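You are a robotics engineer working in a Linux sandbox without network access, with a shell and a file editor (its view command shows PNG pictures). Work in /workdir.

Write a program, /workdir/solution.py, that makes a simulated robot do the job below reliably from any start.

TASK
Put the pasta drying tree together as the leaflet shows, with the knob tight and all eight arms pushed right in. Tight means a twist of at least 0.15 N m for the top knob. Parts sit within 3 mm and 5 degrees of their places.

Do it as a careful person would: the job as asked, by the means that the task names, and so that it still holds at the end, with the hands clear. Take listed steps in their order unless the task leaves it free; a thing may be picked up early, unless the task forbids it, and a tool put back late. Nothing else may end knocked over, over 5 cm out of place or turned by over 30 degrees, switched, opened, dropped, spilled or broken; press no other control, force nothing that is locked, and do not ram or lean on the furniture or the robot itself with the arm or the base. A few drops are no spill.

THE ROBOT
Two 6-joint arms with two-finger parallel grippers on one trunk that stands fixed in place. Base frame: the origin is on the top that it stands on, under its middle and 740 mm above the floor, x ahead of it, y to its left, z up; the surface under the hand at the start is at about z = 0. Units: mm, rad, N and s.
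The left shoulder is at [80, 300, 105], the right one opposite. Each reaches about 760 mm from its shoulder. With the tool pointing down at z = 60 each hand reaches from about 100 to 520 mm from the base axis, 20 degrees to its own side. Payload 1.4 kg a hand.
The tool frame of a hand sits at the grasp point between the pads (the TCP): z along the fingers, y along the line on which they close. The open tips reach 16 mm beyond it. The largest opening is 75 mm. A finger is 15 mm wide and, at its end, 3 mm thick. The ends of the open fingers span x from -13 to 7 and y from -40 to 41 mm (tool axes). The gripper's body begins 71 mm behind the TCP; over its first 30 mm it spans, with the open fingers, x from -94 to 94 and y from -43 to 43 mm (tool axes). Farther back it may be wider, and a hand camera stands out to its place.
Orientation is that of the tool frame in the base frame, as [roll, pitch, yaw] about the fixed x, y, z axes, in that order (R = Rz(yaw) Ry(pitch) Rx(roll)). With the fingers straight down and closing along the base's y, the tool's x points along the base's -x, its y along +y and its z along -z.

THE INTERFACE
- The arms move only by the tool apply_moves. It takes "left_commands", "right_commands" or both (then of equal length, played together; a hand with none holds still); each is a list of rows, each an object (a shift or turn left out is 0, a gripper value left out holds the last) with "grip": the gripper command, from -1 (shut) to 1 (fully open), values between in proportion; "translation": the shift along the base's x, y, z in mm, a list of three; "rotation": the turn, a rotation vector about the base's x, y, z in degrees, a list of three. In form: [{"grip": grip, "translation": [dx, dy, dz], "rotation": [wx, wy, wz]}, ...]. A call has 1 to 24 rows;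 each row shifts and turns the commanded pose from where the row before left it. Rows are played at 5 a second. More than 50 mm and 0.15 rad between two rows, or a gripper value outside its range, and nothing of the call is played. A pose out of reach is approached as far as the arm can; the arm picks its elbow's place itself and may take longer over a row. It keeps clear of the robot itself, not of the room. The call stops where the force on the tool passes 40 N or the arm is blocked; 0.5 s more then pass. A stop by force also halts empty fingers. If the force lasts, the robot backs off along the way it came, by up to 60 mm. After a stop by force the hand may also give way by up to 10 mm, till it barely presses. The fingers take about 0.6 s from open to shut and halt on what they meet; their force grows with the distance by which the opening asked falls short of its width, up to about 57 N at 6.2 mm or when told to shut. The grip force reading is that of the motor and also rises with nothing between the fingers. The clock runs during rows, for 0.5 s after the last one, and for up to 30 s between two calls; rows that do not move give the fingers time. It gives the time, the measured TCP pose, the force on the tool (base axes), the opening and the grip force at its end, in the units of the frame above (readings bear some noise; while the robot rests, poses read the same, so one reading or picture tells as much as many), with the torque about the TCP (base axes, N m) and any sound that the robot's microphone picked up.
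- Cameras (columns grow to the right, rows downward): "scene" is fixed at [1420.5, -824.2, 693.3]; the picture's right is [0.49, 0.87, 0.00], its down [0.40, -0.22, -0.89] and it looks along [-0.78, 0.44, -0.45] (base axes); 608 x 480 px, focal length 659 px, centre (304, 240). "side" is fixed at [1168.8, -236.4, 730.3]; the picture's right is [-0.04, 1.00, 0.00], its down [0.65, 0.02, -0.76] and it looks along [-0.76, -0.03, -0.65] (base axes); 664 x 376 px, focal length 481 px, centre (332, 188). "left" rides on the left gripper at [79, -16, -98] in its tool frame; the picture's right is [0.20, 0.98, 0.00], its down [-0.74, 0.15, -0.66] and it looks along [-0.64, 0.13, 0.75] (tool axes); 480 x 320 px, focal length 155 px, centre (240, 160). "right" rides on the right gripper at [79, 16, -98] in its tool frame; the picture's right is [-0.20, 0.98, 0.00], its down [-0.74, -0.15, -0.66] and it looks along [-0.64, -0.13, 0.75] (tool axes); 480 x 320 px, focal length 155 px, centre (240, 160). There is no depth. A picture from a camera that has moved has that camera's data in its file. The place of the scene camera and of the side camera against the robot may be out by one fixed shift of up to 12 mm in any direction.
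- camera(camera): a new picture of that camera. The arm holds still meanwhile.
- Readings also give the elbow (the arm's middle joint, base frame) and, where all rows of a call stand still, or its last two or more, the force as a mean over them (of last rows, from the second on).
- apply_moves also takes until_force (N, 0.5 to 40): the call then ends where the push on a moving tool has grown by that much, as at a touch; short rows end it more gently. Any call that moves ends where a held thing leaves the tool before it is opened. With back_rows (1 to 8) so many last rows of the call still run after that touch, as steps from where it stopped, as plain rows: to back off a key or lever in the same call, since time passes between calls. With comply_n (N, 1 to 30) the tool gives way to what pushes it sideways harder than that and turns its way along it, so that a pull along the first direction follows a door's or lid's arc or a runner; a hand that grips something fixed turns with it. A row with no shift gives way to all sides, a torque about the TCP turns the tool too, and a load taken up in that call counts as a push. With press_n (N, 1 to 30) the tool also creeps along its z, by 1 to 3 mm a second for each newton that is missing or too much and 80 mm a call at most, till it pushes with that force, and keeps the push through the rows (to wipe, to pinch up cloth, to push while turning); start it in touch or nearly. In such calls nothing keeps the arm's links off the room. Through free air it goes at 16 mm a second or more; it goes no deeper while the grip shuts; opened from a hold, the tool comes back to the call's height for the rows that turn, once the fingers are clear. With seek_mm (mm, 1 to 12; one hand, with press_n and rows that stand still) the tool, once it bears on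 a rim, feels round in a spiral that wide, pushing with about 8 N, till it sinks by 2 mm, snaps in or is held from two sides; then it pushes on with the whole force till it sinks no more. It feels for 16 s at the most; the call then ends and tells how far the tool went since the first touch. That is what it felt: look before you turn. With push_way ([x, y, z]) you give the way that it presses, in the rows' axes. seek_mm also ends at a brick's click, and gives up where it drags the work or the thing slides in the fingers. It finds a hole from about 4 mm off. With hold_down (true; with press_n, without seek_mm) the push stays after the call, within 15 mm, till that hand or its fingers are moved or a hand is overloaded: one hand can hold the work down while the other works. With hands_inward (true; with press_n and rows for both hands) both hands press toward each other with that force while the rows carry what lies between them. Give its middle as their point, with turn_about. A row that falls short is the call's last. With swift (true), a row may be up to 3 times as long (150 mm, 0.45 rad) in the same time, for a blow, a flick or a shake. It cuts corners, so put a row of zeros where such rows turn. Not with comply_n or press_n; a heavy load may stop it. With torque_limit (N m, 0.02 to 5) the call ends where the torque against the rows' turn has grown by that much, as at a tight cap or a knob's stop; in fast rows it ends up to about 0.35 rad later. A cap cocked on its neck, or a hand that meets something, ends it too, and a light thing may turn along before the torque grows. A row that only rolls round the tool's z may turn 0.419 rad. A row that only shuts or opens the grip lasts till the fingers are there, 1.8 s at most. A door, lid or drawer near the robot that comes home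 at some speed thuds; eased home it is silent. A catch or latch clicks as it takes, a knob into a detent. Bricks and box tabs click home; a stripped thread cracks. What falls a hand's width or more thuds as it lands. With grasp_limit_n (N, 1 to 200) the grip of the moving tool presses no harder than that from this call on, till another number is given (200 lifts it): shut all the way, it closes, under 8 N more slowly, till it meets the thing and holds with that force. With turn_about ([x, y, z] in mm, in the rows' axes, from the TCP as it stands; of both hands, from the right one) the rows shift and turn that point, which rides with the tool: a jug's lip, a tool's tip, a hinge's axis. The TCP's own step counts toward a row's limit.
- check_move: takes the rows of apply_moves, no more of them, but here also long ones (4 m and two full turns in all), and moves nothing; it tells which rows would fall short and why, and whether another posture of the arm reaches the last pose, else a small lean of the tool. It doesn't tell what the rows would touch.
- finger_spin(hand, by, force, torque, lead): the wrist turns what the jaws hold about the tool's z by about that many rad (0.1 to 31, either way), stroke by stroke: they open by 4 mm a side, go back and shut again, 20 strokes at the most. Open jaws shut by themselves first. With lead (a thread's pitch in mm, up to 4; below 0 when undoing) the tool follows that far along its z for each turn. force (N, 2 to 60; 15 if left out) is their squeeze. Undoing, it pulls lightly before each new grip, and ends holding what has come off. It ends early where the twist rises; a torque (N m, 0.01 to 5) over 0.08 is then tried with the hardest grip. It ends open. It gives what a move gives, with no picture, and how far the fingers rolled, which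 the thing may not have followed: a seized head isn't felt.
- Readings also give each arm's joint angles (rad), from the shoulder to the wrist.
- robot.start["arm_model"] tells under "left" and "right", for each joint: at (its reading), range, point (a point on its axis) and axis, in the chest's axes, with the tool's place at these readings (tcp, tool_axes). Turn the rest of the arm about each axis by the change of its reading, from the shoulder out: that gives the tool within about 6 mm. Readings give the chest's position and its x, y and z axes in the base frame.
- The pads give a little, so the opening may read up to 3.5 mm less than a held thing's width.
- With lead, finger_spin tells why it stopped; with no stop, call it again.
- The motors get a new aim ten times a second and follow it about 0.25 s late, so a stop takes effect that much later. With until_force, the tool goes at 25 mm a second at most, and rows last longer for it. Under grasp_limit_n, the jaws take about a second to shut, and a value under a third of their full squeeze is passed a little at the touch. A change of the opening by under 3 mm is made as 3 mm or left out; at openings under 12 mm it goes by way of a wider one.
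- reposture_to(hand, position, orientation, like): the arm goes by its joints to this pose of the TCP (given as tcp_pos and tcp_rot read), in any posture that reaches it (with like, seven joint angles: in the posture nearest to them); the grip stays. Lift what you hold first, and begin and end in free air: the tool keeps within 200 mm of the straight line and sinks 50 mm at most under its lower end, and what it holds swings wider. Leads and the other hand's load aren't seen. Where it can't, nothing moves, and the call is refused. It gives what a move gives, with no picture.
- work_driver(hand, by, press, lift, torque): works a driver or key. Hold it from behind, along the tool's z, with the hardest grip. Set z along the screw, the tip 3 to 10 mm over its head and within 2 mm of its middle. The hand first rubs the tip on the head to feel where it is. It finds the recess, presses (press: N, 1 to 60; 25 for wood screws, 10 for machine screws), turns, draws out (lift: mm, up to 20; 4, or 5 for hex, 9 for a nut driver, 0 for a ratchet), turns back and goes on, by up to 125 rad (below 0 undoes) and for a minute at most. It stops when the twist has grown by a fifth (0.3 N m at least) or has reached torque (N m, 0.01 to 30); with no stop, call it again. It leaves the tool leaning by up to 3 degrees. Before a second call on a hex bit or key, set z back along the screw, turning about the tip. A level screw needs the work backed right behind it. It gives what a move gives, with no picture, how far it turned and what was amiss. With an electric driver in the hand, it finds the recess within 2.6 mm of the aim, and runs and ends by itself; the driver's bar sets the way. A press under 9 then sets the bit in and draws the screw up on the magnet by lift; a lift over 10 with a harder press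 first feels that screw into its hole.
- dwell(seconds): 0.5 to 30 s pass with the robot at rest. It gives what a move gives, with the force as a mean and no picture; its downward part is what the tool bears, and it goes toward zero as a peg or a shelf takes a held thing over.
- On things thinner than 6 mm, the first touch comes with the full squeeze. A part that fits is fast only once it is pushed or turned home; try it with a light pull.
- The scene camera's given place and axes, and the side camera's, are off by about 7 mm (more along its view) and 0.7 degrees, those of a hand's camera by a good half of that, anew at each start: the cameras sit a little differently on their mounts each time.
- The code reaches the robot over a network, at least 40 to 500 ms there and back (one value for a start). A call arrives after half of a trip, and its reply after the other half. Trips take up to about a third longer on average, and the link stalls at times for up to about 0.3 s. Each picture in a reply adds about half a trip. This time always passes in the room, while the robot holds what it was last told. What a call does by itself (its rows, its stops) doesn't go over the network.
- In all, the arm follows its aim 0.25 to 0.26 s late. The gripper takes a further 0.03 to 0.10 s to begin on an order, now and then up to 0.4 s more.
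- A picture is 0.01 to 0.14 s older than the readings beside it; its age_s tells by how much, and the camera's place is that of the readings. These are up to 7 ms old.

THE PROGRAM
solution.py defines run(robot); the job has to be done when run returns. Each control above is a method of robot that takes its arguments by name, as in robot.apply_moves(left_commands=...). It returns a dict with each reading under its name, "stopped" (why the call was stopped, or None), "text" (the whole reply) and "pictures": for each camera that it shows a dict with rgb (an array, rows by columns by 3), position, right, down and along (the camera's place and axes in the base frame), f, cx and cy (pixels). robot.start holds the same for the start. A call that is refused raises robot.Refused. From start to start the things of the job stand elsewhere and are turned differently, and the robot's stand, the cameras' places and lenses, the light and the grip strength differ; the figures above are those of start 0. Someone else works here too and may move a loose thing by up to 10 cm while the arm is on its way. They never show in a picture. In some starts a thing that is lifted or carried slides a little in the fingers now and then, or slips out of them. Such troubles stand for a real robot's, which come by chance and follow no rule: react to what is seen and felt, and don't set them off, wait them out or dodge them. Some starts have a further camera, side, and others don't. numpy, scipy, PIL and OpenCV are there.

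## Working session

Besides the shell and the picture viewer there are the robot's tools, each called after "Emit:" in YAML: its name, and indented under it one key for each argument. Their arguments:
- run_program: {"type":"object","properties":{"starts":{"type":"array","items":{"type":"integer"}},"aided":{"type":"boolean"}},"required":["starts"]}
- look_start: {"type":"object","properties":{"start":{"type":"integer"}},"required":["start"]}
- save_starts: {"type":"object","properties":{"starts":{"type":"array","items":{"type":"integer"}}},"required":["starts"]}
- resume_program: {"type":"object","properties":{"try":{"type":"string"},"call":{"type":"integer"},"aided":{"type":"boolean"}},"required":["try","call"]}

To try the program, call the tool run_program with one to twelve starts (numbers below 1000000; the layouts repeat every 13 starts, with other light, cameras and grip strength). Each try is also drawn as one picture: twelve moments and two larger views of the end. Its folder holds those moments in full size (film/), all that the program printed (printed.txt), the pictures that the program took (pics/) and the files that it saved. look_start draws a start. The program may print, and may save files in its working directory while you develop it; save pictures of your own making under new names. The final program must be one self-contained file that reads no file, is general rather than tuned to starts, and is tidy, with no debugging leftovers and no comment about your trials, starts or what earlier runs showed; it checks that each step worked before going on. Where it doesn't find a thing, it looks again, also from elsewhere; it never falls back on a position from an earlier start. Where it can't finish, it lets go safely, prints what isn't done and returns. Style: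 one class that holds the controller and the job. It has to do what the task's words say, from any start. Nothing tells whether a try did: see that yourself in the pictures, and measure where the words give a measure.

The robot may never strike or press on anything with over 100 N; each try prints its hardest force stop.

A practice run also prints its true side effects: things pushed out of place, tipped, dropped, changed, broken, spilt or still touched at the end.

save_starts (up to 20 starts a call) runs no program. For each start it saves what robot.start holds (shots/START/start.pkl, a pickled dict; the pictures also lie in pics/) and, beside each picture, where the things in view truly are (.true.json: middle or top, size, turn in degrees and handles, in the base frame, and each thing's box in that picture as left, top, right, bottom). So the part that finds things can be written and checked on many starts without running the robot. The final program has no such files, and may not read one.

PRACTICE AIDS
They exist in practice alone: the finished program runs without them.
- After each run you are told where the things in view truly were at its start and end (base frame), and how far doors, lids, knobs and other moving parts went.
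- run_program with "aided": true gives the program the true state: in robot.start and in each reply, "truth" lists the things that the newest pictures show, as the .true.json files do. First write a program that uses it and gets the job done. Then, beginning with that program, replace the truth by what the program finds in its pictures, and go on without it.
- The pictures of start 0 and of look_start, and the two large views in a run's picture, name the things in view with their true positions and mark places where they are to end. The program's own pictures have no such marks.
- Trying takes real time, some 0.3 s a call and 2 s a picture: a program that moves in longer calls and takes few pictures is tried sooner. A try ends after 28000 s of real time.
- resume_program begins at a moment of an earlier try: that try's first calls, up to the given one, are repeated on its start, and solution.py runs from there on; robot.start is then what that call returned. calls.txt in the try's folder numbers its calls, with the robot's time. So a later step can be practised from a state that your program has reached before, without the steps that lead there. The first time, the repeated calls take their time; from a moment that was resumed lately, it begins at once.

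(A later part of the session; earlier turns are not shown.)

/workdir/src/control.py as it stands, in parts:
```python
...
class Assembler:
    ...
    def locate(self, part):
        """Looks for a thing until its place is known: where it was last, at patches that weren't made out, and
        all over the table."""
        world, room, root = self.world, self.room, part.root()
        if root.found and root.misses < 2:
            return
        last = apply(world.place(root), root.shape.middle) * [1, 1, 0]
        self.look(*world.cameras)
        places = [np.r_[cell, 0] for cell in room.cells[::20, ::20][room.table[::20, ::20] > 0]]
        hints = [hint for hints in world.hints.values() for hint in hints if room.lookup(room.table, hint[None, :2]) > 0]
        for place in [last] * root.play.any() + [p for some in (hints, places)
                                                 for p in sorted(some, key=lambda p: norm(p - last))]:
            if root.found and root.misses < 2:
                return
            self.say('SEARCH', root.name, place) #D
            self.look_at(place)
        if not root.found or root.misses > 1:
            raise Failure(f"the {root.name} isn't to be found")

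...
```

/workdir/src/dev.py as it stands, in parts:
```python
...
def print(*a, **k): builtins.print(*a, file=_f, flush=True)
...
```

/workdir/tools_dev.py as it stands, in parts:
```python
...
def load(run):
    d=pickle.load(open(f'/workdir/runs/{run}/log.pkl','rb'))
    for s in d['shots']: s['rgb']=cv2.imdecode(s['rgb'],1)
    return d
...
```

Emit:
run_program:
  starts: [0,1,2,3,4,5,6,7,8,9,10,11]
  aided: true

```text
start 0: the program ran to its end; ended at 2474 s after 1215 calls; force stops 0; side effects: none; picture: runs/034_start0/film.png
truly, at the start (base frame, mm): lower cross foot middle [310.0, -325.0, 15.0], turned 78.0 degrees; upper cross foot middle [256.0, -39.0, 15.0], turned -86.0 degrees; pasta tree post middle [519.0, -335.0, 14.0], turned 142.0 degrees; pale hub middle [407.0, -185.0, 13.0], turned -136.0 degrees; drying arm middle [671.0, -428.0, 18.0], turned 138.0 degrees; drying arm middle [647.0, -406.0, 18.0], turned 138.0 degrees; drying arm middle [624.0, -384.0, 18.0], turned 138.0 degrees; drying arm middle [600.0, -363.0, 18.0], turned 138.0 degrees; dark hub middle [547.0, -530.0, 13.0], turned -1.0 degrees; drying arm middle [153.0, 82.0, 18.0], turned 144.0 degrees; drying arm middle [128.0, 101.0, 18.0], turned 144.0 degrees; drying arm middle [102.0, 120.0, 18.0], turned 144.0 degrees; drying arm middle [76.0, 139.0, 18.0], turned 144.0 degrees; spacer collar middle [185.0, -179.0, 15.0], turned -51.0 degrees; top knob middle [19.0, 167.0, 18.0], turned -118.0 degrees; leaflet middle [426.0, -649.0, 133.0], turned 134.0 degrees
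truly, at the end (base frame, mm): lower cross foot middle [349.0, 56.0, 15.0], turned -68.0 degrees; upper cross foot middle [349.0, 56.0, 15.0], turned -158.0 degrees; pasta tree post middle [349.0, 56.0, 152.0], turned 22.0 degrees; pale hub middle [349.0, 56.0, 223.0], turned -156.0 degrees; drying arm middle [260.0, 95.0, 275.0], turned -113.0 degrees; drying arm middle [386.0, 146.0, 276.0], turned 163.0 degrees; drying arm middle [307.0, 144.0, 219.0], turned -150.0 degrees; drying arm middle [438.0, 17.0, 275.0], turned 62.0 degrees; dark hub middle [349.0, 56.0, 279.0], turned 157.0 degrees; drying arm middle [260.0, 17.0, 219.0], turned 112.0 degrees; drying arm middle [390.0, -32.0, 219.0], turned 25.0 degrees; drying arm middle [437.0, 98.0, 219.0], turned -51.0 degrees; drying arm middle [310.0, -33.0, 276.0], turned 151.0 degrees; spacer collar middle [348.0, 56.0, 251.0], turned 26.0 degrees; top knob middle [349.0, 56.0, 309.0], turned -104.0 degrees; leaflet middle [426.0, -649.0, 133.0], turned 134.0 degrees

start 1: the program ran to its end; ended at 758 s after 440 calls; force stops 0; side effects: none; picture: runs/034_start1/film.png
truly, at the start (base frame, mm): lower cross foot middle [453.0, -194.0, 15.0], turned -29.0 degrees; upper cross foot middle [218.0, 49.0, 15.0], turned -135.0 degrees; pasta tree post middle [546.0, -340.0, 14.0], turned 134.0 degrees; pale hub middle [341.0, -339.0, 13.0], turned -82.0 degrees; drying arm middle [675.0, -442.0, 18.0], turned 168.0 degrees; drying arm middle [644.0, -435.0, 18.0], turned 168.0 degrees; drying arm middle [613.0, -429.0, 18.0], turned 168.0 degrees; drying arm middle [581.0, -422.0, 18.0], turned 168.0 degrees; dark hub middle [563.0, -647.0, 13.0], turned -68.0 degrees; drying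 arm middle [144.0, 76.0, 18.0], turned 137.0 degrees; drying arm middle [121.0, 98.0, 18.0], turned 137.0 degrees; drying arm middle [98.0, 120.0, 18.0], turned 137.0 degrees; drying arm middle [74.0, 142.0, 18.0], turned 137.0 degrees; spacer collar middle [271.0, -99.0, 15.0], turned -134.0 degrees; top knob middle [1.0, 196.0, 18.0], turned 59.0 degrees; dowel rest middle [629.0, -432.0, 8.0], turned -102.0 degrees
truly, at the end (base frame, mm): lower cross foot middle [407.0, -103.0, 15.0], turned 59.0 degrees; upper cross foot middle [407.0, -103.0, 15.0], turned 149.0 degrees; pasta tree post middle [407.0, -103.0, 152.0], turned -121.0 degrees; pale hub middle [407.0, -103.0, 223.0], turned -31.0 degrees; drying arm middle [675.0, -442.0, 18.0], turned 168.0 degrees; drying arm middle [644.0, -435.0, 18.0], turned 168.0 degrees; drying arm middle [613.0, -429.0, 18.0], turned 168.0 degrees; drying arm middle [581.0, -422.0, 18.0], turned 168.0 degrees; dark hub middle [407.0, -103.0, 279.0], turned 14.0 degrees; drying arm middle [144.0, 76.0, 18.0], turned 137.0 degrees; drying arm middle [121.0, 98.0, 18.0], turned 137.0 degrees; drying arm middle [98.0, 120.0, 18.0], turned 137.0 degrees; drying arm middle [74.0, 142.0, 18.0], turned 137.0 degrees; spacer collar middle [408.0, -103.0, 251.0], turned -108.0 degrees; top knob middle [1.0, 196.0, 18.0], turned 59.0 degrees; leaflet middle [373.0, -714.0, 133.0], turned 144.0 degrees

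start 2: the program ran to its end; ended at 2058 s after 1013 calls; force stops 0; side effects: none; picture: runs/034_start2/film.png
truly, at the start (base frame, mm): lower cross foot middle [414.0, -303.0, 15.0], turned -148.0 degrees; upper cross foot middle [302.0, -120.0, 15.0], turned -38.0 degrees; pasta tree post middle [482.0, -373.0, 14.0], turned 130.0 degrees; pale hub middle [473.0, -527.0, 13.0], turned -131.0 degrees; drying arm middle [693.0, -433.0, 18.0], turned 148.0 degrees; drying arm middle [666.0, -416.0, 18.0], turned 148.0 degrees; drying arm middle [638.0, -399.0, 18.0], turned 148.0 degrees; drying arm middle [611.0, -382.0, 18.0], turned 148.0 degrees; dark hub middle [554.0, -598.0, 13.0], turned 165.0 degrees; drying arm middle [212.0, 57.0, 18.0], turned 149.0 degrees; drying arm middle [185.0, 74.0, 18.0], turned 149.0 degrees; drying arm middle [157.0, 90.0, 18.0], turned 149.0 degrees; drying arm middle [130.0, 107.0, 18.0], turned 149.0 degrees; spacer collar middle [144.0, -168.0, 15.0], turned 134.0 degrees; top knob middle [23.0, 139.0, 18.0], turned -42.0 degrees; dowel rest middle [653.0, -408.0, 8.0], turned -122.0 degrees
truly, at the end (base frame, mm): lower cross foot middle [392.0, -86.0, 15.0], turned 148.0 degrees; upper cross foot middle [392.0, -87.0, 15.0], turned 58.0 degrees; pasta tree post middle [393.0, -86.0, 152.0], turned -122.0 degrees; pale hub middle [393.0, -87.0, 223.0], turned -32.0 degrees; drying arm middle [475.0, -139.0, 219.0], turned -124.0 degrees; drying arm middle [371.0, 8.0, 275.0], turned -172.0 degrees; drying arm middle [415.0, -181.0, 275.0], turned -168.0 degrees; drying arm middle [310.0, -36.0, 219.0], turned 63.0 degrees; dark hub middle [393.0, -87.0, 279.0], turned -168.0 degrees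; drying arm middle [343.0, -171.0, 219.0], turned -34.0 degrees; drying arm middle [444.0, -4.0, 219.0], turned 162.0 degrees; drying arm middle [488.0, -67.0, 275.0], turned -65.0 degrees; drying arm middle [297.0, -107.0, 275.0], turned -80.0 degrees; spacer collar middle [393.0, -87.0, 251.0], turned -6.0 degrees; top knob middle [393.0, -86.0, 309.0], turned -138.0 degrees; leaflet middle [371.0, -711.0, 133.0], turned 145.0 degrees

start 3: the program ran to its end; ended at 104 s after 52 calls; force stops 0; side effects: none; picture: runs/034_start3/film.png
truly, at the start (base frame, mm): lower cross foot middle [392.0, -301.0, 15.0], turned 78.0 degrees; upper cross foot middle [130.0, -145.0, 15.0], turned 129.0 degrees; pasta tree post middle [532.0, -355.0, 14.0], turned 131.0 degrees; pale hub middle [550.0, -455.0, 13.0], turned 141.0 degrees; drying arm middle [703.0, -411.0, 18.0], turned 140.0 degrees; drying arm middle [679.0, -390.0, 18.0], turned 140.0 degrees; drying arm middle [655.0, -369.0, 18.0], turned 140.0 degrees; drying arm middle [630.0, -349.0, 18.0], turned 140.0 degrees; dark hub middle [502.0, -559.0, 13.0], turned 147.0 degrees; drying arm middle [228.0, 17.0, 18.0], turned 126.0 degrees; drying arm middle [209.0, 43.0, 18.0], turned 126.0 degrees; drying arm middle [191.0, 69.0, 18.0], turned 126.0 degrees; drying arm middle [172.0, 94.0, 18.0], turned 126.0 degrees; spacer collar middle [424.0, -38.0, 15.0], turned 12.0 degrees; top knob middle [69.0, 130.0, 18.0], turned 41.0 degrees; dowel rest middle [667.0, -380.0, 8.0], turned -130.0 degrees
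truly, at the end (base frame, mm): lower cross foot middle [431.0, -187.0, 15.0], turned -45.0 degrees; upper cross foot middle [130.0, -145.0, 15.0], turned 129.0 degrees; pasta tree post middle [532.0, -355.0, 14.0], turned 131.0 degrees; pale hub middle [550.0, -455.0, 13.0], turned 141.0 degrees; drying arm middle [703.0, -411.0, 18.0], turned 140.0 degrees; drying arm middle [679.0, -390.0, 18.0], turned 140.0 degrees; drying arm middle [655.0, -369.0, 18.0], turned 140.0 degrees; drying arm middle [630.0, -349.0, 18.0], turned 140.0 degrees; dark hub middle [502.0, -559.0, 13.0], turned 147.0 degrees; drying arm middle [228.0, 17.0, 18.0], turned 126.0 degrees; drying arm middle [209.0, 43.0, 18.0], turned 126.0 degrees; drying arm middle [191.0, 69.0, 18.0], turned 126.0 degrees; drying arm middle [172.0, 94.0, 18.0], turned 126.0 degrees; spacer collar middle [424.0, -38.0, 15.0], turned 12.0 degrees; top knob middle [69.0, 130.0, 18.0], turned 41.0 degrees; dowel rest middle [200.0, 55.0, 8.0], turned -144.0 degrees

start 4: the program ran to its end; ended at 2035 s after 887 calls; force stops 0; side effects: tree arm8 is still touched; picture: runs/034_start4/film.png
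truly, at the start (base frame, mm): lower cross foot middle [258.0, -188.0, 15.0], turned 29.0 degrees; upper cross foot middle [237.0, -33.0, 15.0], turned -169.0 degrees; pasta tree post middle [213.0, -524.0, 14.0], turned 80.0 degrees; pale hub middle [210.0, -359.0, 13.0], turned -81.0 degrees; drying arm middle [286.0, -733.0, 18.0], turned 102.0 degrees; drying arm middle [280.0, -701.0, 18.0], turned 102.0 degrees; drying arm middle [273.0, -670.0, 18.0], turned 102.0 degrees; drying arm middle [266.0, -639.0, 18.0], turned 102.0 degrees; dark hub middle [138.0, -751.0, 13.0], turned -150.0 degrees; drying arm middle [276.0, 57.0, 18.0], turned 95.0 degrees; drying arm middle [273.0, 89.0, 18.0], turned 95.0 degrees; drying arm middle [270.0, 121.0, 18.0], turned 95.0 degrees; drying arm middle [267.0, 153.0, 18.0], turned 95.0 degrees; spacer collar middle [104.0, 97.0, 15.0], turned 165.0 degrees; top knob middle [311.0, 218.0, 18.0], turned 149.0 degrees; dowel rest middle [272.0, 104.0, 8.0], turned -175.0 degrees
truly, at the end (base frame, mm): lower cross foot middle [288.0, -156.0, 15.0], turned -29.0 degrees; upper cross foot middle [288.0, -156.0, 15.0], turned -119.0 degrees; pasta tree post middle [288.0, -156.0, 152.0], turned -29.0 degrees; pale hub middle [288.0, -156.0, 223.0], turned -29.0 degrees; drying arm middle [286.0, -733.0, 18.0], turned 102.0 degrees; drying arm middle [239.0, -240.0, 219.0], turned 145.0 degrees; drying arm middle [332.0, -69.0, 219.0], turned 156.0 degrees; drying arm middle [266.0, -639.0, 18.0], turned 102.0 degrees; dark hub middle [288.0, -156.0, 279.0], turned -74.0 degrees; drying arm middle [204.0, -106.0, 219.0], turned -123.0 degrees; drying arm middle [372.0, -207.0, 219.0], turned 74.0 degrees; drying arm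 middle [385.0, -130.0, 274.0], turned 107.0 degrees; drying arm middle [350.0, 345.0, 379.0], turned 88.0 degrees; spacer collar middle [289.0, -156.0, 251.0], turned 51.0 degrees; top knob middle [288.0, -156.0, 309.0], turned 147.0 degrees; dowel rest middle [271.0, 105.0, 8.0], turned -175.0 degrees

start 5: the program ran to its end; ended at 2250 s after 1149 calls; force stops 0; side effects: none; picture: runs/034_start5/film.png
truly, at the start (base frame, mm): lower cross foot middle [159.0, -134.0, 15.0], turned 69.0 degrees; upper cross foot middle [387.0, -218.0, 15.0], turned 129.0 degrees; pasta tree post middle [480.0, -370.0, 14.0], turned 138.0 degrees; pale hub middle [291.0, -331.0, 13.0], turned 162.0 degrees; drying arm middle [711.0, -409.0, 18.0], turned 155.0 degrees; drying arm middle [682.0, -396.0, 18.0], turned 155.0 degrees; drying arm middle [653.0, -382.0, 18.0], turned 155.0 degrees; drying arm middle [624.0, -369.0, 18.0], turned 155.0 degrees; dark hub middle [527.0, -455.0, 13.0], turned 129.0 degrees; drying arm middle [187.0, 98.0, 18.0], turned 160.0 degrees; drying arm middle [156.0, 109.0, 18.0], turned 160.0 degrees; drying arm middle [126.0, 120.0, 18.0], turned 160.0 degrees; drying arm middle [96.0, 131.0, 18.0], turned 160.0 degrees; spacer collar middle [259.0, -200.0, 15.0], turned -31.0 degrees; top knob middle [-44.0, 142.0, 18.0], turned 1.0 degrees; leaflet middle [283.0, -582.0, 133.0], turned 136.0 degrees
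truly, at the end (base frame, mm): lower cross foot middle [337.0, -61.0, 15.0], turned -18.0 degrees; upper cross foot middle [337.0, -61.0, 15.0], turned -108.0 degrees; pasta tree post middle [337.0, -61.0, 152.0], turned -107.0 degrees; pale hub middle [337.0, -61.0, 223.0], turned 163.0 degrees; drying arm middle [422.0, -14.0, 275.0], turned -47.0 degrees; drying arm middle [290.0, 24.0, 275.0], turned -164.0 degrees; drying arm middle [382.0, -148.0, 276.0], turned -153.0 degrees; drying arm middle [245.0, -30.0, 219.0], turned 73.0 degrees; dark hub middle [337.0, -61.0, 279.0], turned -153.0 degrees; drying arm middle [366.0, 32.0, 219.0], turned 167.0 degrees; drying arm middle [430.0, -91.0, 219.0], turned 70.0 degrees; drying arm middle [311.0, -155.0, 219.0], turned 161.0 degrees; drying arm middle [251.0, -106.0, 275.0], turned 113.0 degrees; spacer collar middle [338.0, -61.0, 251.0], turned 39.0 degrees; top knob middle [337.0, -61.0, 309.0], turned -2.0 degrees; leaflet middle [283.0, -582.0, 133.0], turned 136.0 degrees

start 6: the program ran to its end; ended at 71 s after 36 calls; force stops 0; side effects: none; picture: runs/034_start6/film.png
truly, at the start (base frame, mm): lower cross foot middle [330.0, -207.0, 15.0], turned 65.0 degrees; upper cross foot middle [175.0, -54.0, 15.0], turned 46.0 degrees; pasta tree post middle [540.0, -335.0, 14.0], turned 132.0 degrees; pale hub middle [426.0, -310.0, 13.0], turned 37.0 degrees; drying arm middle [698.0, -412.0, 18.0], turned 122.0 degrees; drying arm middle [681.0, -385.0, 18.0], turned 122.0 degrees; drying arm middle [664.0, -358.0, 18.0], turned 122.0 degrees; drying arm middle [647.0, -331.0, 18.0], turned 122.0 degrees; dark hub middle [476.0, -547.0, 13.0], turned 38.0 degrees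; drying arm middle [178.0, 42.0, 18.0], turned 129.0 degrees; drying arm middle [158.0, 66.0, 18.0], turned 129.0 degrees; drying arm middle [138.0, 91.0, 18.0], turned 129.0 degrees; drying arm middle [117.0, 116.0, 18.0], turned 129.0 degrees; spacer collar middle [38.0, 131.0, 15.0], turned 86.0 degrees; top knob middle [-146.0, 61.0, 18.0], turned -102.0 degrees; dowel rest middle [673.0, -372.0, 8.0], turned -148.0 degrees
truly, at the end (base frame, mm): lower cross foot middle [330.0, -207.0, 15.0], turned 65.0 degrees; upper cross foot middle [175.0, -54.0, 15.0], turned 46.0 degrees; pasta tree post middle [540.0, -335.0, 14.0], turned 132.0 degrees; pale hub middle [426.0, -310.0, 13.0], turned 37.0 degrees; drying arm middle [698.0, -412.0, 18.0], turned 122.0 degrees; drying arm middle [681.0, -385.0, 18.0], turned 122.0 degrees; drying arm middle [664.0, -358.0, 18.0], turned 122.0 degrees; drying arm middle [647.0, -331.0, 18.0], turned 122.0 degrees; dark hub middle [476.0, -547.0, 13.0], turned 38.0 degrees; drying arm middle [178.0, 42.0, 18.0], turned 129.0 degrees; drying arm middle [158.0, 66.0, 18.0], turned 129.0 degrees; drying arm middle [138.0, 91.0, 18.0], turned 129.0 degrees; drying arm middle [117.0, 116.0, 18.0], turned 129.0 degrees; spacer collar middle [38.0, 131.0, 15.0], turned 86.0 degrees; top knob middle [-146.0, 61.0, 18.0], turned -102.0 degrees; leaflet middle [250.0, -625.0, 133.0], turned 134.0 degrees

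start 7: the program ran to its end; ended at 518 s after 268 calls; force stops 0; side effects: none; picture: runs/034_start7/film.png
truly, at the start (base frame, mm): lower cross foot middle [275.0, -326.0, 15.0], turned 51.0 degrees; upper cross foot middle [322.0, -97.0, 15.0], turned -121.0 degrees; pasta tree post middle [437.0, -324.0, 14.0], turned 147.0 degrees; pale hub middle [586.0, -190.0, 13.0], turned 31.0 degrees; drying arm middle [642.0, -375.0, 18.0], turned 146.0 degrees; drying arm middle [616.0, -358.0, 18.0], turned 146.0 degrees; drying arm middle [589.0, -340.0, 18.0], turned 146.0 degrees; drying arm middle [562.0, -322.0, 18.0], turned 146.0 degrees; dark hub middle [690.0, -505.0, 13.0], turned -110.0 degrees; drying arm middle [240.0, 6.0, 18.0], turned 123.0 degrees; drying arm middle [222.0, 33.0, 18.0], turned 123.0 degrees; drying arm middle [205.0, 60.0, 18.0], turned 123.0 degrees; drying arm middle [188.0, 87.0, 18.0], turned 123.0 degrees; spacer collar middle [47.0, -74.0, 15.0], turned 118.0 degrees; top knob middle [120.0, 169.0, 18.0], turned -82.0 degrees; dowel rest middle [603.0, -349.0, 8.0], turned -124.0 degrees
truly, at the end (base frame, mm): lower cross foot middle [386.0, -106.0, 15.0], turned 60.0 degrees; upper cross foot middle [386.0, -106.0, 15.0], turned 150.0 degrees; pasta tree post middle [386.0, -106.0, 152.0], turned -121.0 degrees; pale hub middle [386.0, -106.0, 223.0], turned 59.0 degrees; drying arm middle [642.0, -375.0, 18.0], turned 146.0 degrees; drying arm middle [616.0, -358.0, 18.0], turned 146.0 degrees; drying arm middle [589.0, -340.0, 18.0], turned 146.0 degrees; drying arm middle [562.0, -322.0, 18.0], turned 146.0 degrees; dark hub middle [690.0, -505.0, 13.0], turned -110.0 degrees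; drying arm middle [240.0, 6.0, 18.0], turned 123.0 degrees; drying arm middle [222.0, 33.0, 18.0], turned 123.0 degrees; drying arm middle [205.0, 60.0, 18.0], turned 123.0 degrees; drying arm middle [188.0, 87.0, 18.0], turned 123.0 degrees; spacer collar middle [47.0, -74.0, 15.0], turned 118.0 degrees; top knob middle [120.0, 169.0, 18.0], turned -82.0 degrees; dowel rest middle [214.0, 45.0, 8.0], turned -147.0 degrees

start 8: the program ran to its end; ended at 1915 s after 1011 calls; force stops 0; side effects: none; picture: runs/034_start8/film.png
truly, at the start (base frame, mm): lower cross foot middle [248.0, -430.0, 15.0], turned -5.0 degrees; upper cross foot middle [268.0, -98.0, 15.0], turned -128.0 degrees; pasta tree post middle [239.0, -550.0, 14.0], turned 90.0 degrees; pale hub middle [195.0, -791.0, 13.0], turned -20.0 degrees; drying arm middle [310.0, -722.0, 18.0], turned 84.0 degrees; drying arm middle [313.0, -691.0, 18.0], turned 84.0 degrees; drying arm middle [316.0, -659.0, 18.0], turned 84.0 degrees; drying arm middle [320.0, -627.0, 18.0], turned 84.0 degrees; dark hub middle [85.0, -714.0, 13.0], turned -92.0 degrees; drying arm middle [293.0, 43.0, 18.0], turned 93.0 degrees; drying arm middle [292.0, 75.0, 18.0], turned 93.0 degrees; drying arm middle [290.0, 107.0, 18.0], turned 93.0 degrees; drying arm middle [289.0, 139.0, 18.0], turned 93.0 degrees; spacer collar middle [210.0, -280.0, 15.0], turned -161.0 degrees; top knob middle [91.0, 145.0, 18.0], turned -81.0 degrees; dowel rest middle [291.0, 90.0, 8.0], turned -177.0 degrees
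truly, at the end (base frame, mm): lower cross foot middle [326.0, -149.0, 15.0], turned 44.0 degrees; upper cross foot middle [326.0, -149.0, 15.0], turned 134.0 degrees; pasta tree post middle [326.0, -149.0, 152.0], turned -47.0 degrees; pale hub middle [326.0, -148.0, 223.0], turned 132.0 degrees; drying arm middle [330.0, -51.0, 275.0], turned -178.0 degrees; drying arm middle [423.0, -155.0, 275.0], turned 81.0 degrees; drying arm middle [321.0, -245.0, 275.0], turned -7.0 degrees; drying arm middle [390.0, -221.0, 219.0], turned 28.0 degrees; dark hub middle [326.0, -148.0, 279.0], turned -2.0 degrees; drying arm middle [253.0, -214.0, 219.0], turned -52.0 degrees; drying arm middle [259.0, -78.0, 219.0], turned -123.0 degrees; drying arm middle [399.0, -84.0, 219.0], turned 133.0 degrees; drying arm middle [228.0, -146.0, 276.0], turned -95.0 degrees; spacer collar middle [326.0, -149.0, 251.0], turned 77.0 degrees; top knob middle [326.0, -149.0, 309.0], turned 171.0 degrees

start 9: the program ran to its end; ended at 2418 s after 1212 calls; force stops 0; side effects: tree arm3 is still touched; picture: runs/034_start9/film.png
truly, at the start (base frame, mm): lower cross foot middle [276.0, -209.0, 15.0], turned 128.0 degrees; upper cross foot middle [223.0, -43.0, 15.0], turned -177.0 degrees; pasta tree post middle [249.0, -535.0, 14.0], turned 93.0 degrees; pale hub middle [57.0, -655.0, 13.0], turned 137.0 degrees; drying arm middle [273.0, -705.0, 18.0], turned 106.0 degrees; drying arm middle [264.0, -674.0, 18.0], turned 106.0 degrees; drying arm middle [255.0, -643.0, 18.0], turned 106.0 degrees; drying arm middle [246.0, -613.0, 18.0], turned 106.0 degrees; dark hub middle [206.0, -441.0, 13.0], turned -51.0 degrees; drying arm middle [285.0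, 33.0, 18.0], turned 71.0 degrees; drying arm middle [295.0, 64.0, 18.0], turned 71.0 degrees; drying arm middle [306.0, 94.0, 18.0], turned 71.0 degrees; drying arm middle [316.0, 124.0, 18.0], turned 71.0 degrees; spacer collar middle [75.0, 51.0, 15.0], turned 22.0 degrees; top knob middle [124.0, 190.0, 18.0], turned 4.0 degrees; dowel rest middle [300.0, 78.0, 8.0], turned 161.0 degrees
truly, at the end (base frame, mm): lower cross foot middle [261.0, -218.0, 15.0], turned 146.0 degrees; upper cross foot middle [261.0, -218.0, 15.0], turned 56.0 degrees; pasta tree post middle [261.0, -218.0, 152.0], turned -124.0 degrees; pale hub middle [261.0, -218.0, 223.0], turned -125.0 degrees; drying arm middle [283.0, -315.0, 274.0], turned -3.0 degrees; drying arm middle [209.0, -301.0, 219.0], turned 134.0 degrees; drying arm middle [355.0, 354.0, 356.0], turned -114.0 degrees; drying arm middle [247.0, -120.0, 275.0], turned 12.0 degrees; dark hub middle [261.0, -218.0, 279.0], turned -79.0 degrees; drying arm middle [339.0, -277.0, 219.0], turned 66.0 degrees; drying arm middle [313.0, -136.0, 219.0], turned -31.0 degrees; drying arm middle [183.0, -160.0, 219.0], turned -132.0 degrees; drying arm middle [357.0, -204.0, 275.0], turned 102.0 degrees; spacer collar middle [262.0, -218.0, 251.0], turned -141.0 degrees; top knob middle [261.0, -218.0, 309.0], turned 179.0 degrees; dowel rest middle [258.0, -654.0, 8.0], turned -165.0 degrees

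start 10: the program ran to its end; ended at 970 s after 437 calls; force stops 0; side effects: none; picture: runs/034_start10/film.png
truly, at the start (base frame, mm): lower cross foot middle [321.0, -165.0, 15.0], turned 42.0 degrees; upper cross foot middle [207.0, -52.0, 15.0], turned -111.0 degrees; pasta tree post middle [498.0, -334.0, 14.0], turned 129.0 degrees; pale hub middle [427.0, -262.0, 13.0], turned 176.0 degrees; drying arm middle [737.0, -423.0, 18.0], turned 149.0 degrees; drying arm middle [709.0, -407.0, 18.0], turned 149.0 degrees; drying arm middle [682.0, -390.0, 18.0], turned 149.0 degrees; drying arm middle [654.0, -374.0, 18.0], turned 149.0 degrees; dark hub middle [588.0, -515.0, 13.0], turned -64.0 degrees; drying arm middle [190.0, 103.0, 18.0], turned 138.0 degrees; drying arm middle [167.0, 125.0, 18.0], turned 138.0 degrees; drying arm middle [143.0, 146.0, 18.0], turned 138.0 degrees; drying arm middle [119.0, 168.0, 18.0], turned 138.0 degrees; spacer collar middle [99.0, -8.0, 15.0], turned -31.0 degrees; top knob middle [-51.0, 122.0, 18.0], turned -76.0 degrees; leaflet middle [358.0, -617.0, 133.0], turned 130.0 degrees
truly, at the end (base frame, mm): lower cross foot middle [297.0, -95.0, 15.0], turned 75.0 degrees; upper cross foot middle [297.0, -94.0, 15.0], turned 165.0 degrees; pasta tree post middle [297.0, -94.0, 152.0], turned -105.0 degrees; pale hub middle [298.0, -93.0, 223.0], turned -105.0 degrees; drying arm middle [737.0, -423.0, 18.0], turned 149.0 degrees; drying arm middle [709.0, -407.0, 18.0], turned 149.0 degrees; drying arm middle [682.0, -390.0, 18.0], turned 149.0 degrees; drying arm middle [654.0, -374.0, 18.0], turned 149.0 degrees; dark hub middle [588.0, -515.0, 13.0], turned -64.0 degrees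; drying arm middle [190.0, 103.0, 18.0], turned 138.0 degrees; drying arm middle [167.0, 125.0, 18.0], turned 138.0 degrees; drying arm middle [143.0, 146.0, 18.0], turned 138.0 degrees; drying arm middle [119.0, 168.0, 18.0], turned 138.0 degrees; spacer collar middle [251.0, 74.0, 17.0], turned 141.0 degrees; top knob middle [-51.0, 122.0, 18.0], turned -76.0 degrees; leaflet middle [358.0, -617.0, 133.0], turned 130.0 degrees

start 11: the program ran to its end; ended at 733 s after 336 calls; force stops 0; side effects: lean to china mixing bowl was pushed out of place; picture: runs/034_start11/film.png
truly, at the start (base frame, mm): lower cross foot middle [429.0, -132.0, 15.0], turned 138.0 degrees; upper cross foot middle [245.0, -229.0, 15.0], turned 36.0 degrees; pasta tree post middle [520.0, -358.0, 14.0], turned 127.0 degrees; pale hub middle [379.0, -335.0, 13.0], turned -47.0 degrees; drying arm middle [711.0, -489.0, 18.0], turned 117.0 degrees; drying arm middle [697.0, -460.0, 18.0], turned 117.0 degrees; drying arm middle [682.0, -432.0, 18.0], turned 117.0 degrees; drying arm middle [668.0, -403.0, 18.0], turned 117.0 degrees; dark hub middle [602.0, -642.0, 13.0], turned 57.0 degrees; drying arm middle [200.0, 62.0, 18.0], turned 116.0 degrees; drying arm middle [186.0, 91.0, 18.0], turned 116.0 degrees; drying arm middle [172.0, 119.0, 18.0], turned 116.0 degrees; drying arm middle [158.0, 148.0, 18.0], turned 116.0 degrees; spacer collar middle [128.0, -167.0, 15.0], turned 131.0 degrees; dowel rest middle [179.0, 104.0, 8.0], turned -154.0 degrees; dowel rest middle [690.0, -447.0, 8.0], turned -153.0 degrees
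truly, at the end (base frame, mm): lower cross foot middle [321.0, -87.0, 15.0], turned 165.0 degrees; upper cross foot middle [321.0, -87.0, 15.0], turned 75.0 degrees; pasta tree post middle [321.0, -87.0, 152.0], turned -105.0 degrees; pale hub middle [321.0, -87.0, 223.0], turned 75.0 degrees; drying arm middle [711.0, -489.0, 18.0], turned 117.0 degrees; drying arm middle [697.0, -460.0, 18.0], turned 117.0 degrees; drying arm middle [682.0, -432.0, 18.0], turned 117.0 degrees; drying arm middle [668.0, -403.0, 18.0], turned 117.0 degrees; dark hub middle [321.0, -87.0, 279.0], turned 120.0 degrees; drying arm middle [200.0, 62.0, 18.0], turned 116.0 degrees; drying arm middle [186.0, 91.0, 18.0], turned 116.0 degrees; drying arm middle [172.0, 119.0, 18.0], turned 116.0 degrees; drying arm middle [158.0, 148.0, 18.0], turned 116.0 degrees; spacer collar middle [322.0, -88.0, 251.0], turned 161.0 degrees; top knob middle [-96.0, 53.0, 18.0], turned 80.0 degrees; stoneware mixing bowl middle [-292.0, -83.0, 63.0], turned 153.0 degrees
```

```bash
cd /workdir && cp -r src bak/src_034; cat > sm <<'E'
#!/bin/bash
# sm RUNNUMBER [starts] : failures and other notable lines
n=$1; shift
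for d in $(if [ $# = 0 ]; then ls -d /workdir/runs/${n}_start* | sort -V; else for s in "$@"; do echo /workdir/runs/${n}_start$s; done; fi); do
echo "=== $(basename $d) $(grep -o 'END.*' $d/log.txt)"; awk '/STEP/{st=$0; sub(/.*STEP /,"",st)} /FAILURE|  \| |Error|Not done|event.*found/{ if ($0 ~ /event/ && st ~ /look over/) next; print st " :: " $0}' $d/log.txt | sed 's/  */ /g; s/np.float64//g' | cut -c1-${W:-170} | uniq | head -${N:-14}
done
E
chmod +x sm; ./sm 034
```

```text
=== 034_start0 END wall 3763 robot 3544 cpu 179
fit the collar 1 :: [196 #73 t=360] FAILURE the collar can't be put in its place as it is held
fit the collar 2 :: [205 #77 t=372] FAILURE the collar can't be put in its place as it is held
fit the collar 3 :: | 223 check_move None ['left hand would fall short: row 6 (row 6: the arm would meet the other arm; short by 16.0 mm and 0.035 rad; no clear posture r
fit the collar 3 :: | 224 check_move None ['left hand would fall short: row 6 (row 6: the arm would meet the other arm; short by 16.0 mm and 0.035 rad; no clear posture r
fit the collar 3 :: | 225 check_move None ['left hand would fall short: row 6 (row 6: the arm would meet the other arm; short by 16.0 mm and 0.035 rad; no clear posture r
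fit the collar 3 :: [248 #93 t=433] FAILURE the post isn't where it was
fit the collar 4 :: [252 #94 t=446] event scene found lower foot 0.95 True [355.86 64.36 151.11]
fit the dark hub 1 :: [360 #141 t=641] FAILURE the dark hub doesn't go in
fit the knob 1 :: | 412 check_move None ["right hand would fall short: row 1, 2, 3 (row 1: the arm would meet the robot's body; short by 6.0 mm and 0.0 rad; no clear post
fit the knob 1 :: [415 #161 t=727] FAILURE the right arm would come too near the robot
fit the knob 2 :: | 426 check_move None ["right hand would fall short: row 10 (row 10: the arm would meet the robot's body; short by 4.0 mm and 0.017 rad; no clear postur
fit the knob 2 :: | 428 apply_moves None ["right hand out of reach, approached as far as the arm can: row 11 (row 11: the arm would meet the robot's body; short by 4.0 mm
fit the knob 2 :: [428 #165 t=748] FAILURE a move was cut short (out of reach)
fit the knob 3 :: | 443 check_move None ["right hand would fall short: row 3 (row 3: the arm would meet the robot's body; short by 9.0 mm and 0.017 rad; no clear posture 
=== 034_start1 END wall 892 robot 789 cpu 62
fit the post 1 :: [158 #61 t=276] FAILURE the post doesn't go in
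fit the knob 1 :: | 320 check_move None ["right hand would fall short: row 1, 2 (row 1: the arm would meet the robot's body; short by 14.0 mm and 0.052 rad; no clear post
fit the knob 1 :: | 321 check_move None ["right hand would fall short: row 1, 2, 3 (row 1: the arm would meet the robot's body; short by 5.0 mm and 0.017 rad; no clear po
fit the knob 1 :: | 322 check_move None ["right hand would fall short: row 1, 2, 3 (row 1: the arm would meet the robot's body; short by 5.0 mm and 0.017 rad; no clear po
fit the knob 1 :: | 323 check_move None ["right hand would fall short: row 1, 2, 3 (row 1: the arm would meet the robot's body; short by 5.0 mm and 0.017 rad; no clear po
fit the knob 1 :: [323 #122 t=590] FAILURE there is no free way for the right arm
fit the knob 2 :: | 338 check_move None ["right hand would fall short: row 2, 3, 4 (row 2: the arm would meet the robot's body; short by 4.0 mm and 0.017 rad; no clear po
fit the knob 2 :: | 339 check_move None ["right hand would fall short: row 4, 5 (row 4: the arm would meet the robot's body; short by 14.0 mm and 0.035 rad; no clear post
fit the knob 2 :: | 340 check_move None ["right hand would fall short: row 4, 5 (row 4: the arm would meet the robot's body; short by 14.0 mm and 0.035 rad; no clear post
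fit the knob 2 :: | 341 check_move None ["right hand would fall short: row 4, 5 (row 4: the arm would meet the robot's body; short by 14.0 mm and 0.035 rad; no clear post
fit the knob 2 :: [341 #126 t=614] FAILURE there is no free way for the right arm
fit the knob 3 :: | 355 check_move None ["right hand would fall short: row 9, 10 (row 9: the arm would meet the robot's body; short by 11.0 mm and 0.017 rad; no clear pos
fit the knob 3 :: | 356 check_move None ["right hand would fall short: row 9, 10 (row 9: the arm would meet the robot's body; short by 8.0 mm and 0.017 rad; no clear post
fit the knob 3 :: | 357 check_move None ["right hand would fall short: row 9, 10 (row 9: the arm would meet the robot's body; short by 8.0 mm and 0.017 rad; no clear post
=== 034_start2 END wall 3099 robot 2928 cpu 125
fit the knob 1 :: [293 #105 t=545] FAILURE the post isn't where it was
tighten the knob 1 :: | 345 apply_moves None ['the left forearm leant on something, up to 9 N']
tighten the knob 1 :: | 346 apply_moves None ["right hand out of reach, approached as far as the arm can: row 1 (row 1: the arm can't take that pose from this posture; sh
tighten the knob 1 :: | 349 apply_moves None ['right hand out of reach, approached as far as the arm can: row 8 (row 8: joint 4 at its end (1 is at the shoulder); short b
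tighten the knob 1 :: [355 #123 t=681] FAILURE a move was cut short (out of reach)
=== 034_start3 END wall 142 robot 95 cpu 16
fit the upper foot 1 :: TypeError: can't multiply sequence by non-int of type 'numpy.bool'
=== 034_start4 END wall 3096 robot 2955 cpu 106
fit the upper foot 1 :: [74 #28 t=172] FAILURE the upper foot doesn't go right down
fit the upper foot 2 :: [98 #38 t=230] FAILURE the upper foot doesn't go right down
fit the post 1 :: [181 #76 t=395] FAILURE the post doesn't go in
push in arm 6 1 :: | 849 check_move None ['left hand would fall short: row 13, 14, 15 (row 13: the arm would meet the other arm; short by 11.0 mm and 0.017 rad; no clear 
push in arm 6 1 :: | 850 check_move None ['left hand would fall short: row 11, 12, 13 (row 11: the arm would meet the other arm; short by 30.0 mm and 0.105 rad; no clear 
push in arm 6 1 :: | 851 check_move None ['left hand would fall short: row 12, 13, 14 (row 12: the arm would meet the other arm; short by 14.0 mm and 0.052 rad; no clear 
push in arm 6 1 :: | 852 check_move None ['left hand would fall short: row 12, 13, 14 (row 12: the arm would meet the other arm; short by 14.0 mm and 0.052 rad; no clear 
push in arm 6 1 :: [852 #297 t=1991] FAILURE there is no free way for the left arm
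push in arm 6 2 :: | 870 apply_moves None ['left hand out of reach, approached as far as the arm can: row 1 (row 1: the arm would meet the other arm; short by 13.0 mm and
push in arm 6 2 :: | 872 apply_moves stopped in row 6 (left hand): the arm was blocked (hand on something outside); the commanded pose is now the measured one ['stops so 
push in arm 6 2 :: | 873 check_move None ['left hand would fall short: row 2, 3, 4 (row 2: the arm would meet the other arm; short by 14.0 mm and 0.052 rad; another postu
push in arm 6 2 :: | 874 check_move None ['left hand would fall short: row 2, 3, 4 (row 2: the arm would meet the other arm; short by 14.0 mm and 0.052 rad; another postu
push in arm 6 2 :: [874 #305 t=2018] FAILURE a move was cut short (out of reach)
push in arm 6 3 :: | 875 dwell None ['stops so far: 1']
=== 034_start5 END wall 3454 robot 3251 cpu 161
fit the upper foot 1 :: [76 #28 t=167] FAILURE the upper foot doesn't go right down
fit the post 1 :: [173 #71 t=337] FAILURE the post doesn't go in
fit the knob 1 :: [406 #156 t=771] FAILURE the post isn't where it was
push in arm 3 1 :: [797 #258 t=1622] FAILURE an arm doesn't go in
=== 034_start6 END wall 83 robot 60 cpu 8
lay the lower foot 1 :: TypeError: can't multiply sequence by non-int of type 'numpy.bool'
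=== 034_start7 END wall 617 robot 516 cpu 52
fit the pale hub 1 :: [119 #46 t=244] FAILURE the pale hub isn't where it was
fit the pale hub 2 :: [123 #47 t=254] event scene found pale hub 0.98 False [ 602.3 -191.81 13. ]
fit the pale hub 2 :: [161 #66 t=331] FAILURE the pale hub doesn't go right down
fit the collar 1 :: [201 #85 t=411] FAILURE the collar isn't where it was
fit the collar 2 :: [207 #87 t=426] event side found collar 1.0 False [ 58.57 -65.79 15. ]
fit the collar 2 :: [215 #92 t=438] FAILURE the collar doesn't show
fit the collar 3 :: [234 #100 t=474] FAILURE the collar isn't where it was
fit the collar 4 :: [239 #101 t=487] event scene found collar 0.93 False [ 61.14 -59.46 15. ]
fit the collar 4 :: | 254 check_move None ["right hand would fall short: row 1 (row 1: the arm would meet the robot's body; short by 5.0 mm and 0.017 rad; another posture
fit the collar 4 :: | 255 check_move None ["right hand would fall short: row 1 (row 1: the arm would meet the robot's body; short by 5.0 mm and 0.017 rad; another posture
fit the collar 4 :: | 256 check_move None ["right hand would fall short: row 1 (row 1: the arm would meet the robot's body; short by 5.0 mm and 0.017 rad; another posture
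fit the collar 4 :: [256 #108 t=506] FAILURE the collar isn't where it was
fit the collar 5 :: | 259 check_move None ["right hand would fall short: row 1, 2, 3 (row 1: the arm would meet the robot's body; short by 7.0 mm and 0.017 rad; another p
fit the collar 5 :: | 260 check_move None ["right hand would fall short: row 1, 2, 3 (row 1: the arm would meet the robot's body; short by 21.0 mm and 0.07 rad; another p
=== 034_start8 END wall 2783 robot 2623 cpu 121
fit the upper foot 1 :: | 74 apply_moves stopped in row 10 (right hand): the held thing left the tool; the commanded pose is now the measured one ['stopped in row 10 (rig
fit the upper foot 1 :: [74 #27 t=142] FAILURE the upper foot slipped out of the fingers
fit the upper foot 2 :: [79 #28 t=158] event scene found upper foot 0.91 False [ 220.57 -113.72 15. ]
fit the knob 1 :: | 313 check_move None ["right hand would fall short: row 4, 5 (row 4: the arm would meet the robot's body; short by 8.0 mm and 0.0 rad; no clear posture
fit the knob 1 :: [316 #112 t=614] FAILURE the right arm would come too near the robot
=== 034_start9 END wall 3695 robot 3476 cpu 180
fit the knob 1 :: | 299 apply_moves None ["right hand out of reach, approached as far as the arm can: row 3 (row 3: the arm would meet the robot's body; short by 8.0 mm a
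fit the knob 1 :: [301 #109 t=542] FAILURE a move was cut short (out of reach)
fit the knob 2 :: | 313 check_move None ["right hand would fall short: row 3 (row 3: the arm would meet the robot's body; short by 12.0 mm and 0.017 rad; no clear posture
fit the knob 2 :: | 314 check_move None ["right hand would fall short: row 5 (row 5: the arm would meet the robot's body; short by 6.0 mm and 0.017 rad; no clear posture 
fit the knob 2 :: | 315 check_move None ["right hand would fall short: row 5 (row 5: the arm would meet the robot's body; short by 6.0 mm and 0.017 rad; no clear posture 
fit the knob 2 :: | 316 check_move None ["right hand would fall short: row 5 (row 5: the arm would meet the robot's body; short by 6.0 mm and 0.017 rad; no clear posture 
fit the knob 2 :: [316 #113 t=564] FAILURE there is no free way for the right arm
fit the knob 3 :: | 330 apply_moves None ["right hand out of reach, approached as far as the arm can: row 2 (row 2: the arm would meet the robot's body; short by 11.0 mm 
fit the knob 3 :: [333 #118 t=590] FAILURE a move was cut short (out of reach)
fit the knob 4 :: [353 #126 t=626] FAILURE the knob can't be put in its place as it is held
fit the knob 5 :: [423 #160 t=743] FAILURE the knob doesn't go in
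push in arm 2 1 :: [694 #221 t=1456] FAILURE the dowel has moved
push in arm 2 2 :: [711 #227 t=1490] FAILURE the dowel has moved
push in arm 4 1 :: [878 #299 t=1819] FAILURE an arm doesn't go in
=== 034_start10 END wall 1052 robot 924 cpu 82
fit the post 1 :: | 96 apply_moves stopped in row 7 (right hand): the held thing left the tool; the commanded pose is now the measured one ['stopped in row 7 (right hand)
fit the post 1 :: [96 #36 t=208] FAILURE the post slipped out of the fingers
fit the post 2 :: [101 #37 t=223] event scene found post 0.93 False [ 482.97 -301.32 14. ]
fit the collar 1 :: [207 #80 t=460] FAILURE the collar isn't where it was
fit the collar 2 :: [214 #82 t=480] event side found collar 0.95 False [111.92 -5.68 15. ]
fit the collar 2 :: [227 #88 t=507] FAILURE the collar isn't where it was
fit the collar 3 :: [233 #90 t=524] event side found collar 0.95 False [111.88 -5.71 15. ]
fit the collar 3 :: [246 #96 t=554] FAILURE the collar isn't where it was
fit the collar 4 :: [252 #98 t=571] event side found collar 0.94 False [111.89 -5.7 15. ]
fit the collar 4 :: | 261 check_move None ["right hand would fall short: row 3, 4 (row 3: the arm would meet the robot's body; short by 8.0 mm and 0.0 rad; no clear postu
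fit the collar 4 :: [264 #101 t=592] FAILURE the right arm would come too near the robot
fit the collar 5 :: [283 #109 t=636] FAILURE the collar isn't where it was
fit the collar 6 :: [289 #111 t=654] event side found collar 0.95 False [111.97 -5.7 15. ]
fit the collar 6 :: [302 #117 t=683] FAILURE the collar isn't where it was
=== 034_start11 END wall 930 robot 700 cpu 186
fit the collar 1 :: | 153 check_move None ["left hand would fall short: row 21, 22 (row 21: the arm would meet the robot's body; short by 3.0 mm and 0.0 rad; no clear pos
fit the collar 1 :: | 154 check_move None ["left hand would fall short: row 20, 21 (row 20: the arm would meet the robot's body; short by 12.0 mm and 0.035 rad; no clear 
fit the collar 1 :: | 155 check_move None ["left hand would fall short: row 22, 23 (row 22: the arm would meet the robot's body; short by 7.0 mm and 0.035 rad; no clear p
fit the collar 1 :: | 156 check_move None ["left hand would fall short: row 23, 24 (row 23: the arm would meet the robot's body; short by 10.0 mm and 0.017 rad; no clear 
fit the collar 1 :: [156 #56 t=322] FAILURE there is no free way for the left arm
fit the collar 2 :: | 169 check_move None ["left hand would fall short: row 3 (row 3: the arm would meet the robot's body; short by 6.0 mm and 0.017 rad; no clear posture
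fit the collar 2 :: | 171 check_move None ["left hand would fall short: row 4, 5, 6 (row 4: the arm would meet the robot's body; short by 6.0 mm and 0.0 rad; no clear pos
fit the collar 2 :: | 172 check_move None ["left hand would fall short: row 4, 5, 6 (row 4: the arm would meet the robot's body; short by 6.0 mm and 0.0 rad; no clear pos
fit the collar 2 :: | 173 check_move None ["left hand would fall short: row 4, 5, 6 (row 4: the arm would meet the robot's body; short by 6.0 mm and 0.0 rad; no clear pos
fit the collar 2 :: [173 #61 t=347] FAILURE the left arm would come too near the robot
fit the knob 1 :: | 280 apply_moves None ["right hand out of reach, approached as far as the arm can: row 3 (row 3: the arm would meet the robot's body; short by 5.0 mm a
fit the knob 1 :: | 282 check_move None ["right hand would fall short: row 1 (row 1: the arm would meet the robot's body; short by 5.0 mm and 0.0 rad; another posture of 
fit the knob 1 :: | 283 check_move None ["right hand would fall short: row 1 (row 1: the arm would meet the robot's body; short by 5.0 mm and 0.0 rad; another posture of 
fit the knob 1 :: | 284 check_move None ["right hand would fall short: row 1 (row 1: the arm would meet the robot's body; short by 5.0 mm and 0.0 rad; another posture of 
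```

```bash
cd /workdir && sed -i 's/\[last\] \* root.play.any()/[last] * bool(root.play.any())/' src/control.py; grep -h "| 412 \|| 428 \|| 223 " runs/034_start0/log.txt; grep -h "| 87[02] " runs/034_start4/log.txt;  grep -h "| 34[569] " runs/034_start2/log.txt; sed -n '410,413p' runs/034_start0/calls.txt | cut -c1-300; ls runs/034_start0 | head -30 | tr '\n' ' '; ./py - <<'E'
import pickle
d=pickle.load(open('/workdir/runs/006_start4/self.pkl','rb')); print(type(d),len(d)); print(d[0] if isinstance(d,list) else d.keys())
E
grep -l check_move old/src/* old/* 2>/dev/null | head
```

```text
  | 223 check_move None ['left hand would fall short: row 6 (row 6: the arm would meet the other arm; short by 16.0 mm and 0.035 rad; no clear posture reaches the last pose from here; it does with the tool turned by [-0.175, -0.087, -0.175] rad about the base axes)']
  | 412 check_move None ["right hand would fall short: row 1, 2, 3 (row 1: the arm would meet the robot's body; short by 6.0 mm and 0.0 rad; no clear posture reaches the last pose from here)"]
  | 428 apply_moves None ["right hand out of reach, approached as far as the arm can: row 11 (row 11: the arm would meet the robot's body; short by 4.0 mm and 0.017 rad)"]
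  | 870 apply_moves None ['left hand out of reach, approached as far as the arm can: row 1 (row 1: the arm would meet the other arm; short by 13.0 mm and 0.052 rad)']
  | 872 apply_moves stopped in row 6 (left hand): the arm was blocked (hand on something outside); the commanded pose is now the measured one ['stops so far: 1', 'stopped in row 6 (left hand): the arm was blocked (hand on something outside); the commanded pose is now the measured one']
  | 345 apply_moves None ['the left forearm leant on something, up to 9 N']
  | 346 apply_moves None ["right hand out of reach, approached as far as the arm can: row 1 (row 1: the arm can't take that pose from this posture; short by 0.0 mm and 0.052 rad)", 'the left forearm leant on something, up to 8 N']
  | 349 apply_moves None ['right hand out of reach, approached as far as the arm can: row 8 (row 8: joint 4 at its end (1 is at the shoulder); short by 3.0 mm and 0.017 rad)']
410 722.1 s check_move
411 723.9 s apply_moves
412 724.0 s check_move
413 725.0 s apply_moves
calls.txt ck_1022.pkl ck_1086.pkl ck_1143.pkl ck_1192.pkl ck_123.pkl ck_178.pkl ck_196.pkl ck_205.pkl ck_248.pkl ck_286.pkl ck_33.pkl ck_360.pkl ck_404.pkl ck_415.pkl ck_428.pkl ck_445.pkl ck_463.pkl ck_49.pkl ck_499.pkl ck_527.pkl ck_563.pkl ck_726.pkl ck_74.pkl ck_780.pkl ck_849.pkl ck_908.pkl ck_952.pkl film film.png <class 'list'> 500
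('right', [array([ 1.32241309e-01, -3.41833647e-01,  1.73459665e+00,  7.66742123e-01,
       -1.04822323e-04, -8.12086289e-02]), array([ 2.61638164e-01, -3.17588864e-01,  1.72898628e+00,  8.11817236e-01,
       -2.07389962e-04, -1.60670495e-01]), array([ 3.88126606e-01, -2.93889023e-01,  1.72350202e+00,  8.55879208e-01,
       -3.07652220e-04, -2.38346322e-01]), array([ 5.11638154e-01, -2.70746955e-01,  1.71814683e+00,  8.98904187e-01,
       -4.05554815e-04, -3.14194054e-01]), array([ 6.32099249e-01, -2.48176444e-01,  1.71292390e+00,  9.40866546e-01,
       -5.01039440e-04, -3.88168522e-01]), array([ 7.49430593e-01, -2.26192347e-01,  1.70783667e+00,  9.81738664e-01,
       -5.94043238e-04, -4.60221027e-01]), array([ 8.63546359e-01, -2.04810745e-01,  1.70288886e+00,  1.02149064e+00,
       -6.84498178e-04, -5.30298864e-01]), array([ 9.74353245e-01, -1.84049120e-01,  1.69808452e+00,  1.06008998e+00,
       -7.72330303e-04, -5.98344737e-01]), array([ 1.08174932e+00, -1.63926570e-01,  1.69342806e+00,  1.09750117e+00,
       -8.57458818e-04, -6.64296051e-01]), array([ 1.18562261e+00, -1.44464077e-01,  1.68892434e+00,  1.13368520e+00,
       -9.39794961e-04, -7.28084041e-01]), array([ 1.28584932e+00, -1.25684836e-01,  1.68457873e+00,  1.16859896e+00,
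       -1.01924061e-03, -7.89632686e-01]), array([ 1.38229159e+00, -1.07614674e-01,  1.68039721e+00,  1.20219441e+00,
       -1.09568649e-03, -8.48857333e-01]), array([ 1.47479465e+00, -9.02825942e-02,  1.67638648e+00,  1.23441765e+00,
       -1.16900991e-03, -9.05662932e-01]), array([ 1.56318299e+00, -7.37214787e-02,  1.67255415e+00,  1.26520754e+00,
       -1.23907177e-03, -9.59941707e-01]), array([ 1.64725532e+00, -5.79690458e-02,  1.66890896e+00,  1.29449395e+00,
       -1.30571249e-03, -1.01157004e+00]), array([ 1.72677748e+00, -4.30691650e-02,  1.66546105e+00,  1.32219532e+00,
       -1.36874648e-03, -1.06040414e+00]), array([ 1.80147248e+00, -2.90737390e-02,  1.66222244e+00,  1.34821516e+00,
       -1.42795418e-03, -1.10627391e+00]), array([ 1.87100547e+00, -1.60455077e-02,  1.65920764e+00,  1.37243682e+00,
       -1.48307016e-03, -1.14897372e+00]), array([ 1.93496024e+00, -4.06245340e-03,  1.65643470e+00,  1.39471533e+00,
       -1.53376451e-03, -1.18824798e+00]), array([ 1.99279962e+00,  6.77477602e-03,  1.65392692e+00,  1.41486355e+00,
       -1.57961145e-03, -1.22376681e+00]), array([ 2.04379192e+00,  1.63290817e-02,  1.65171600e+00,  1.43262661e+00,
       -1.62003097e-03, -1.25508089e+00]), array([ 2.08685265e+00,  2.43972704e-02,  1.64984898e+00,  1.44762672e+00,
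       -1.65416347e-03, -1.28152424e+00]), array([ 2.12010542e+00,  3.06277630e-02,  1.64840721e+00,  1.45921025e+00,
       -1.68052159e-03, -1.30194457e+00]), array([ 2.13829196e+00,  3.40353326e-02,  1.64761869e+00,  1.46554549e+00,
       -1.69493732e-03, -1.31311282e+00])], "right hand would fall short: row 16, 17, 18, 19, 20, 21, 22, 23, 24 (row 16: the arm would meet the robot's body; short by 4.0 mm and 0.017 rad; no clear posture reaches the last pose from here; it does with the tool turned by [0.227, -0.122, 0.0] rad about the base axes)")
old/src/e2.py
old/src/e3.py
```

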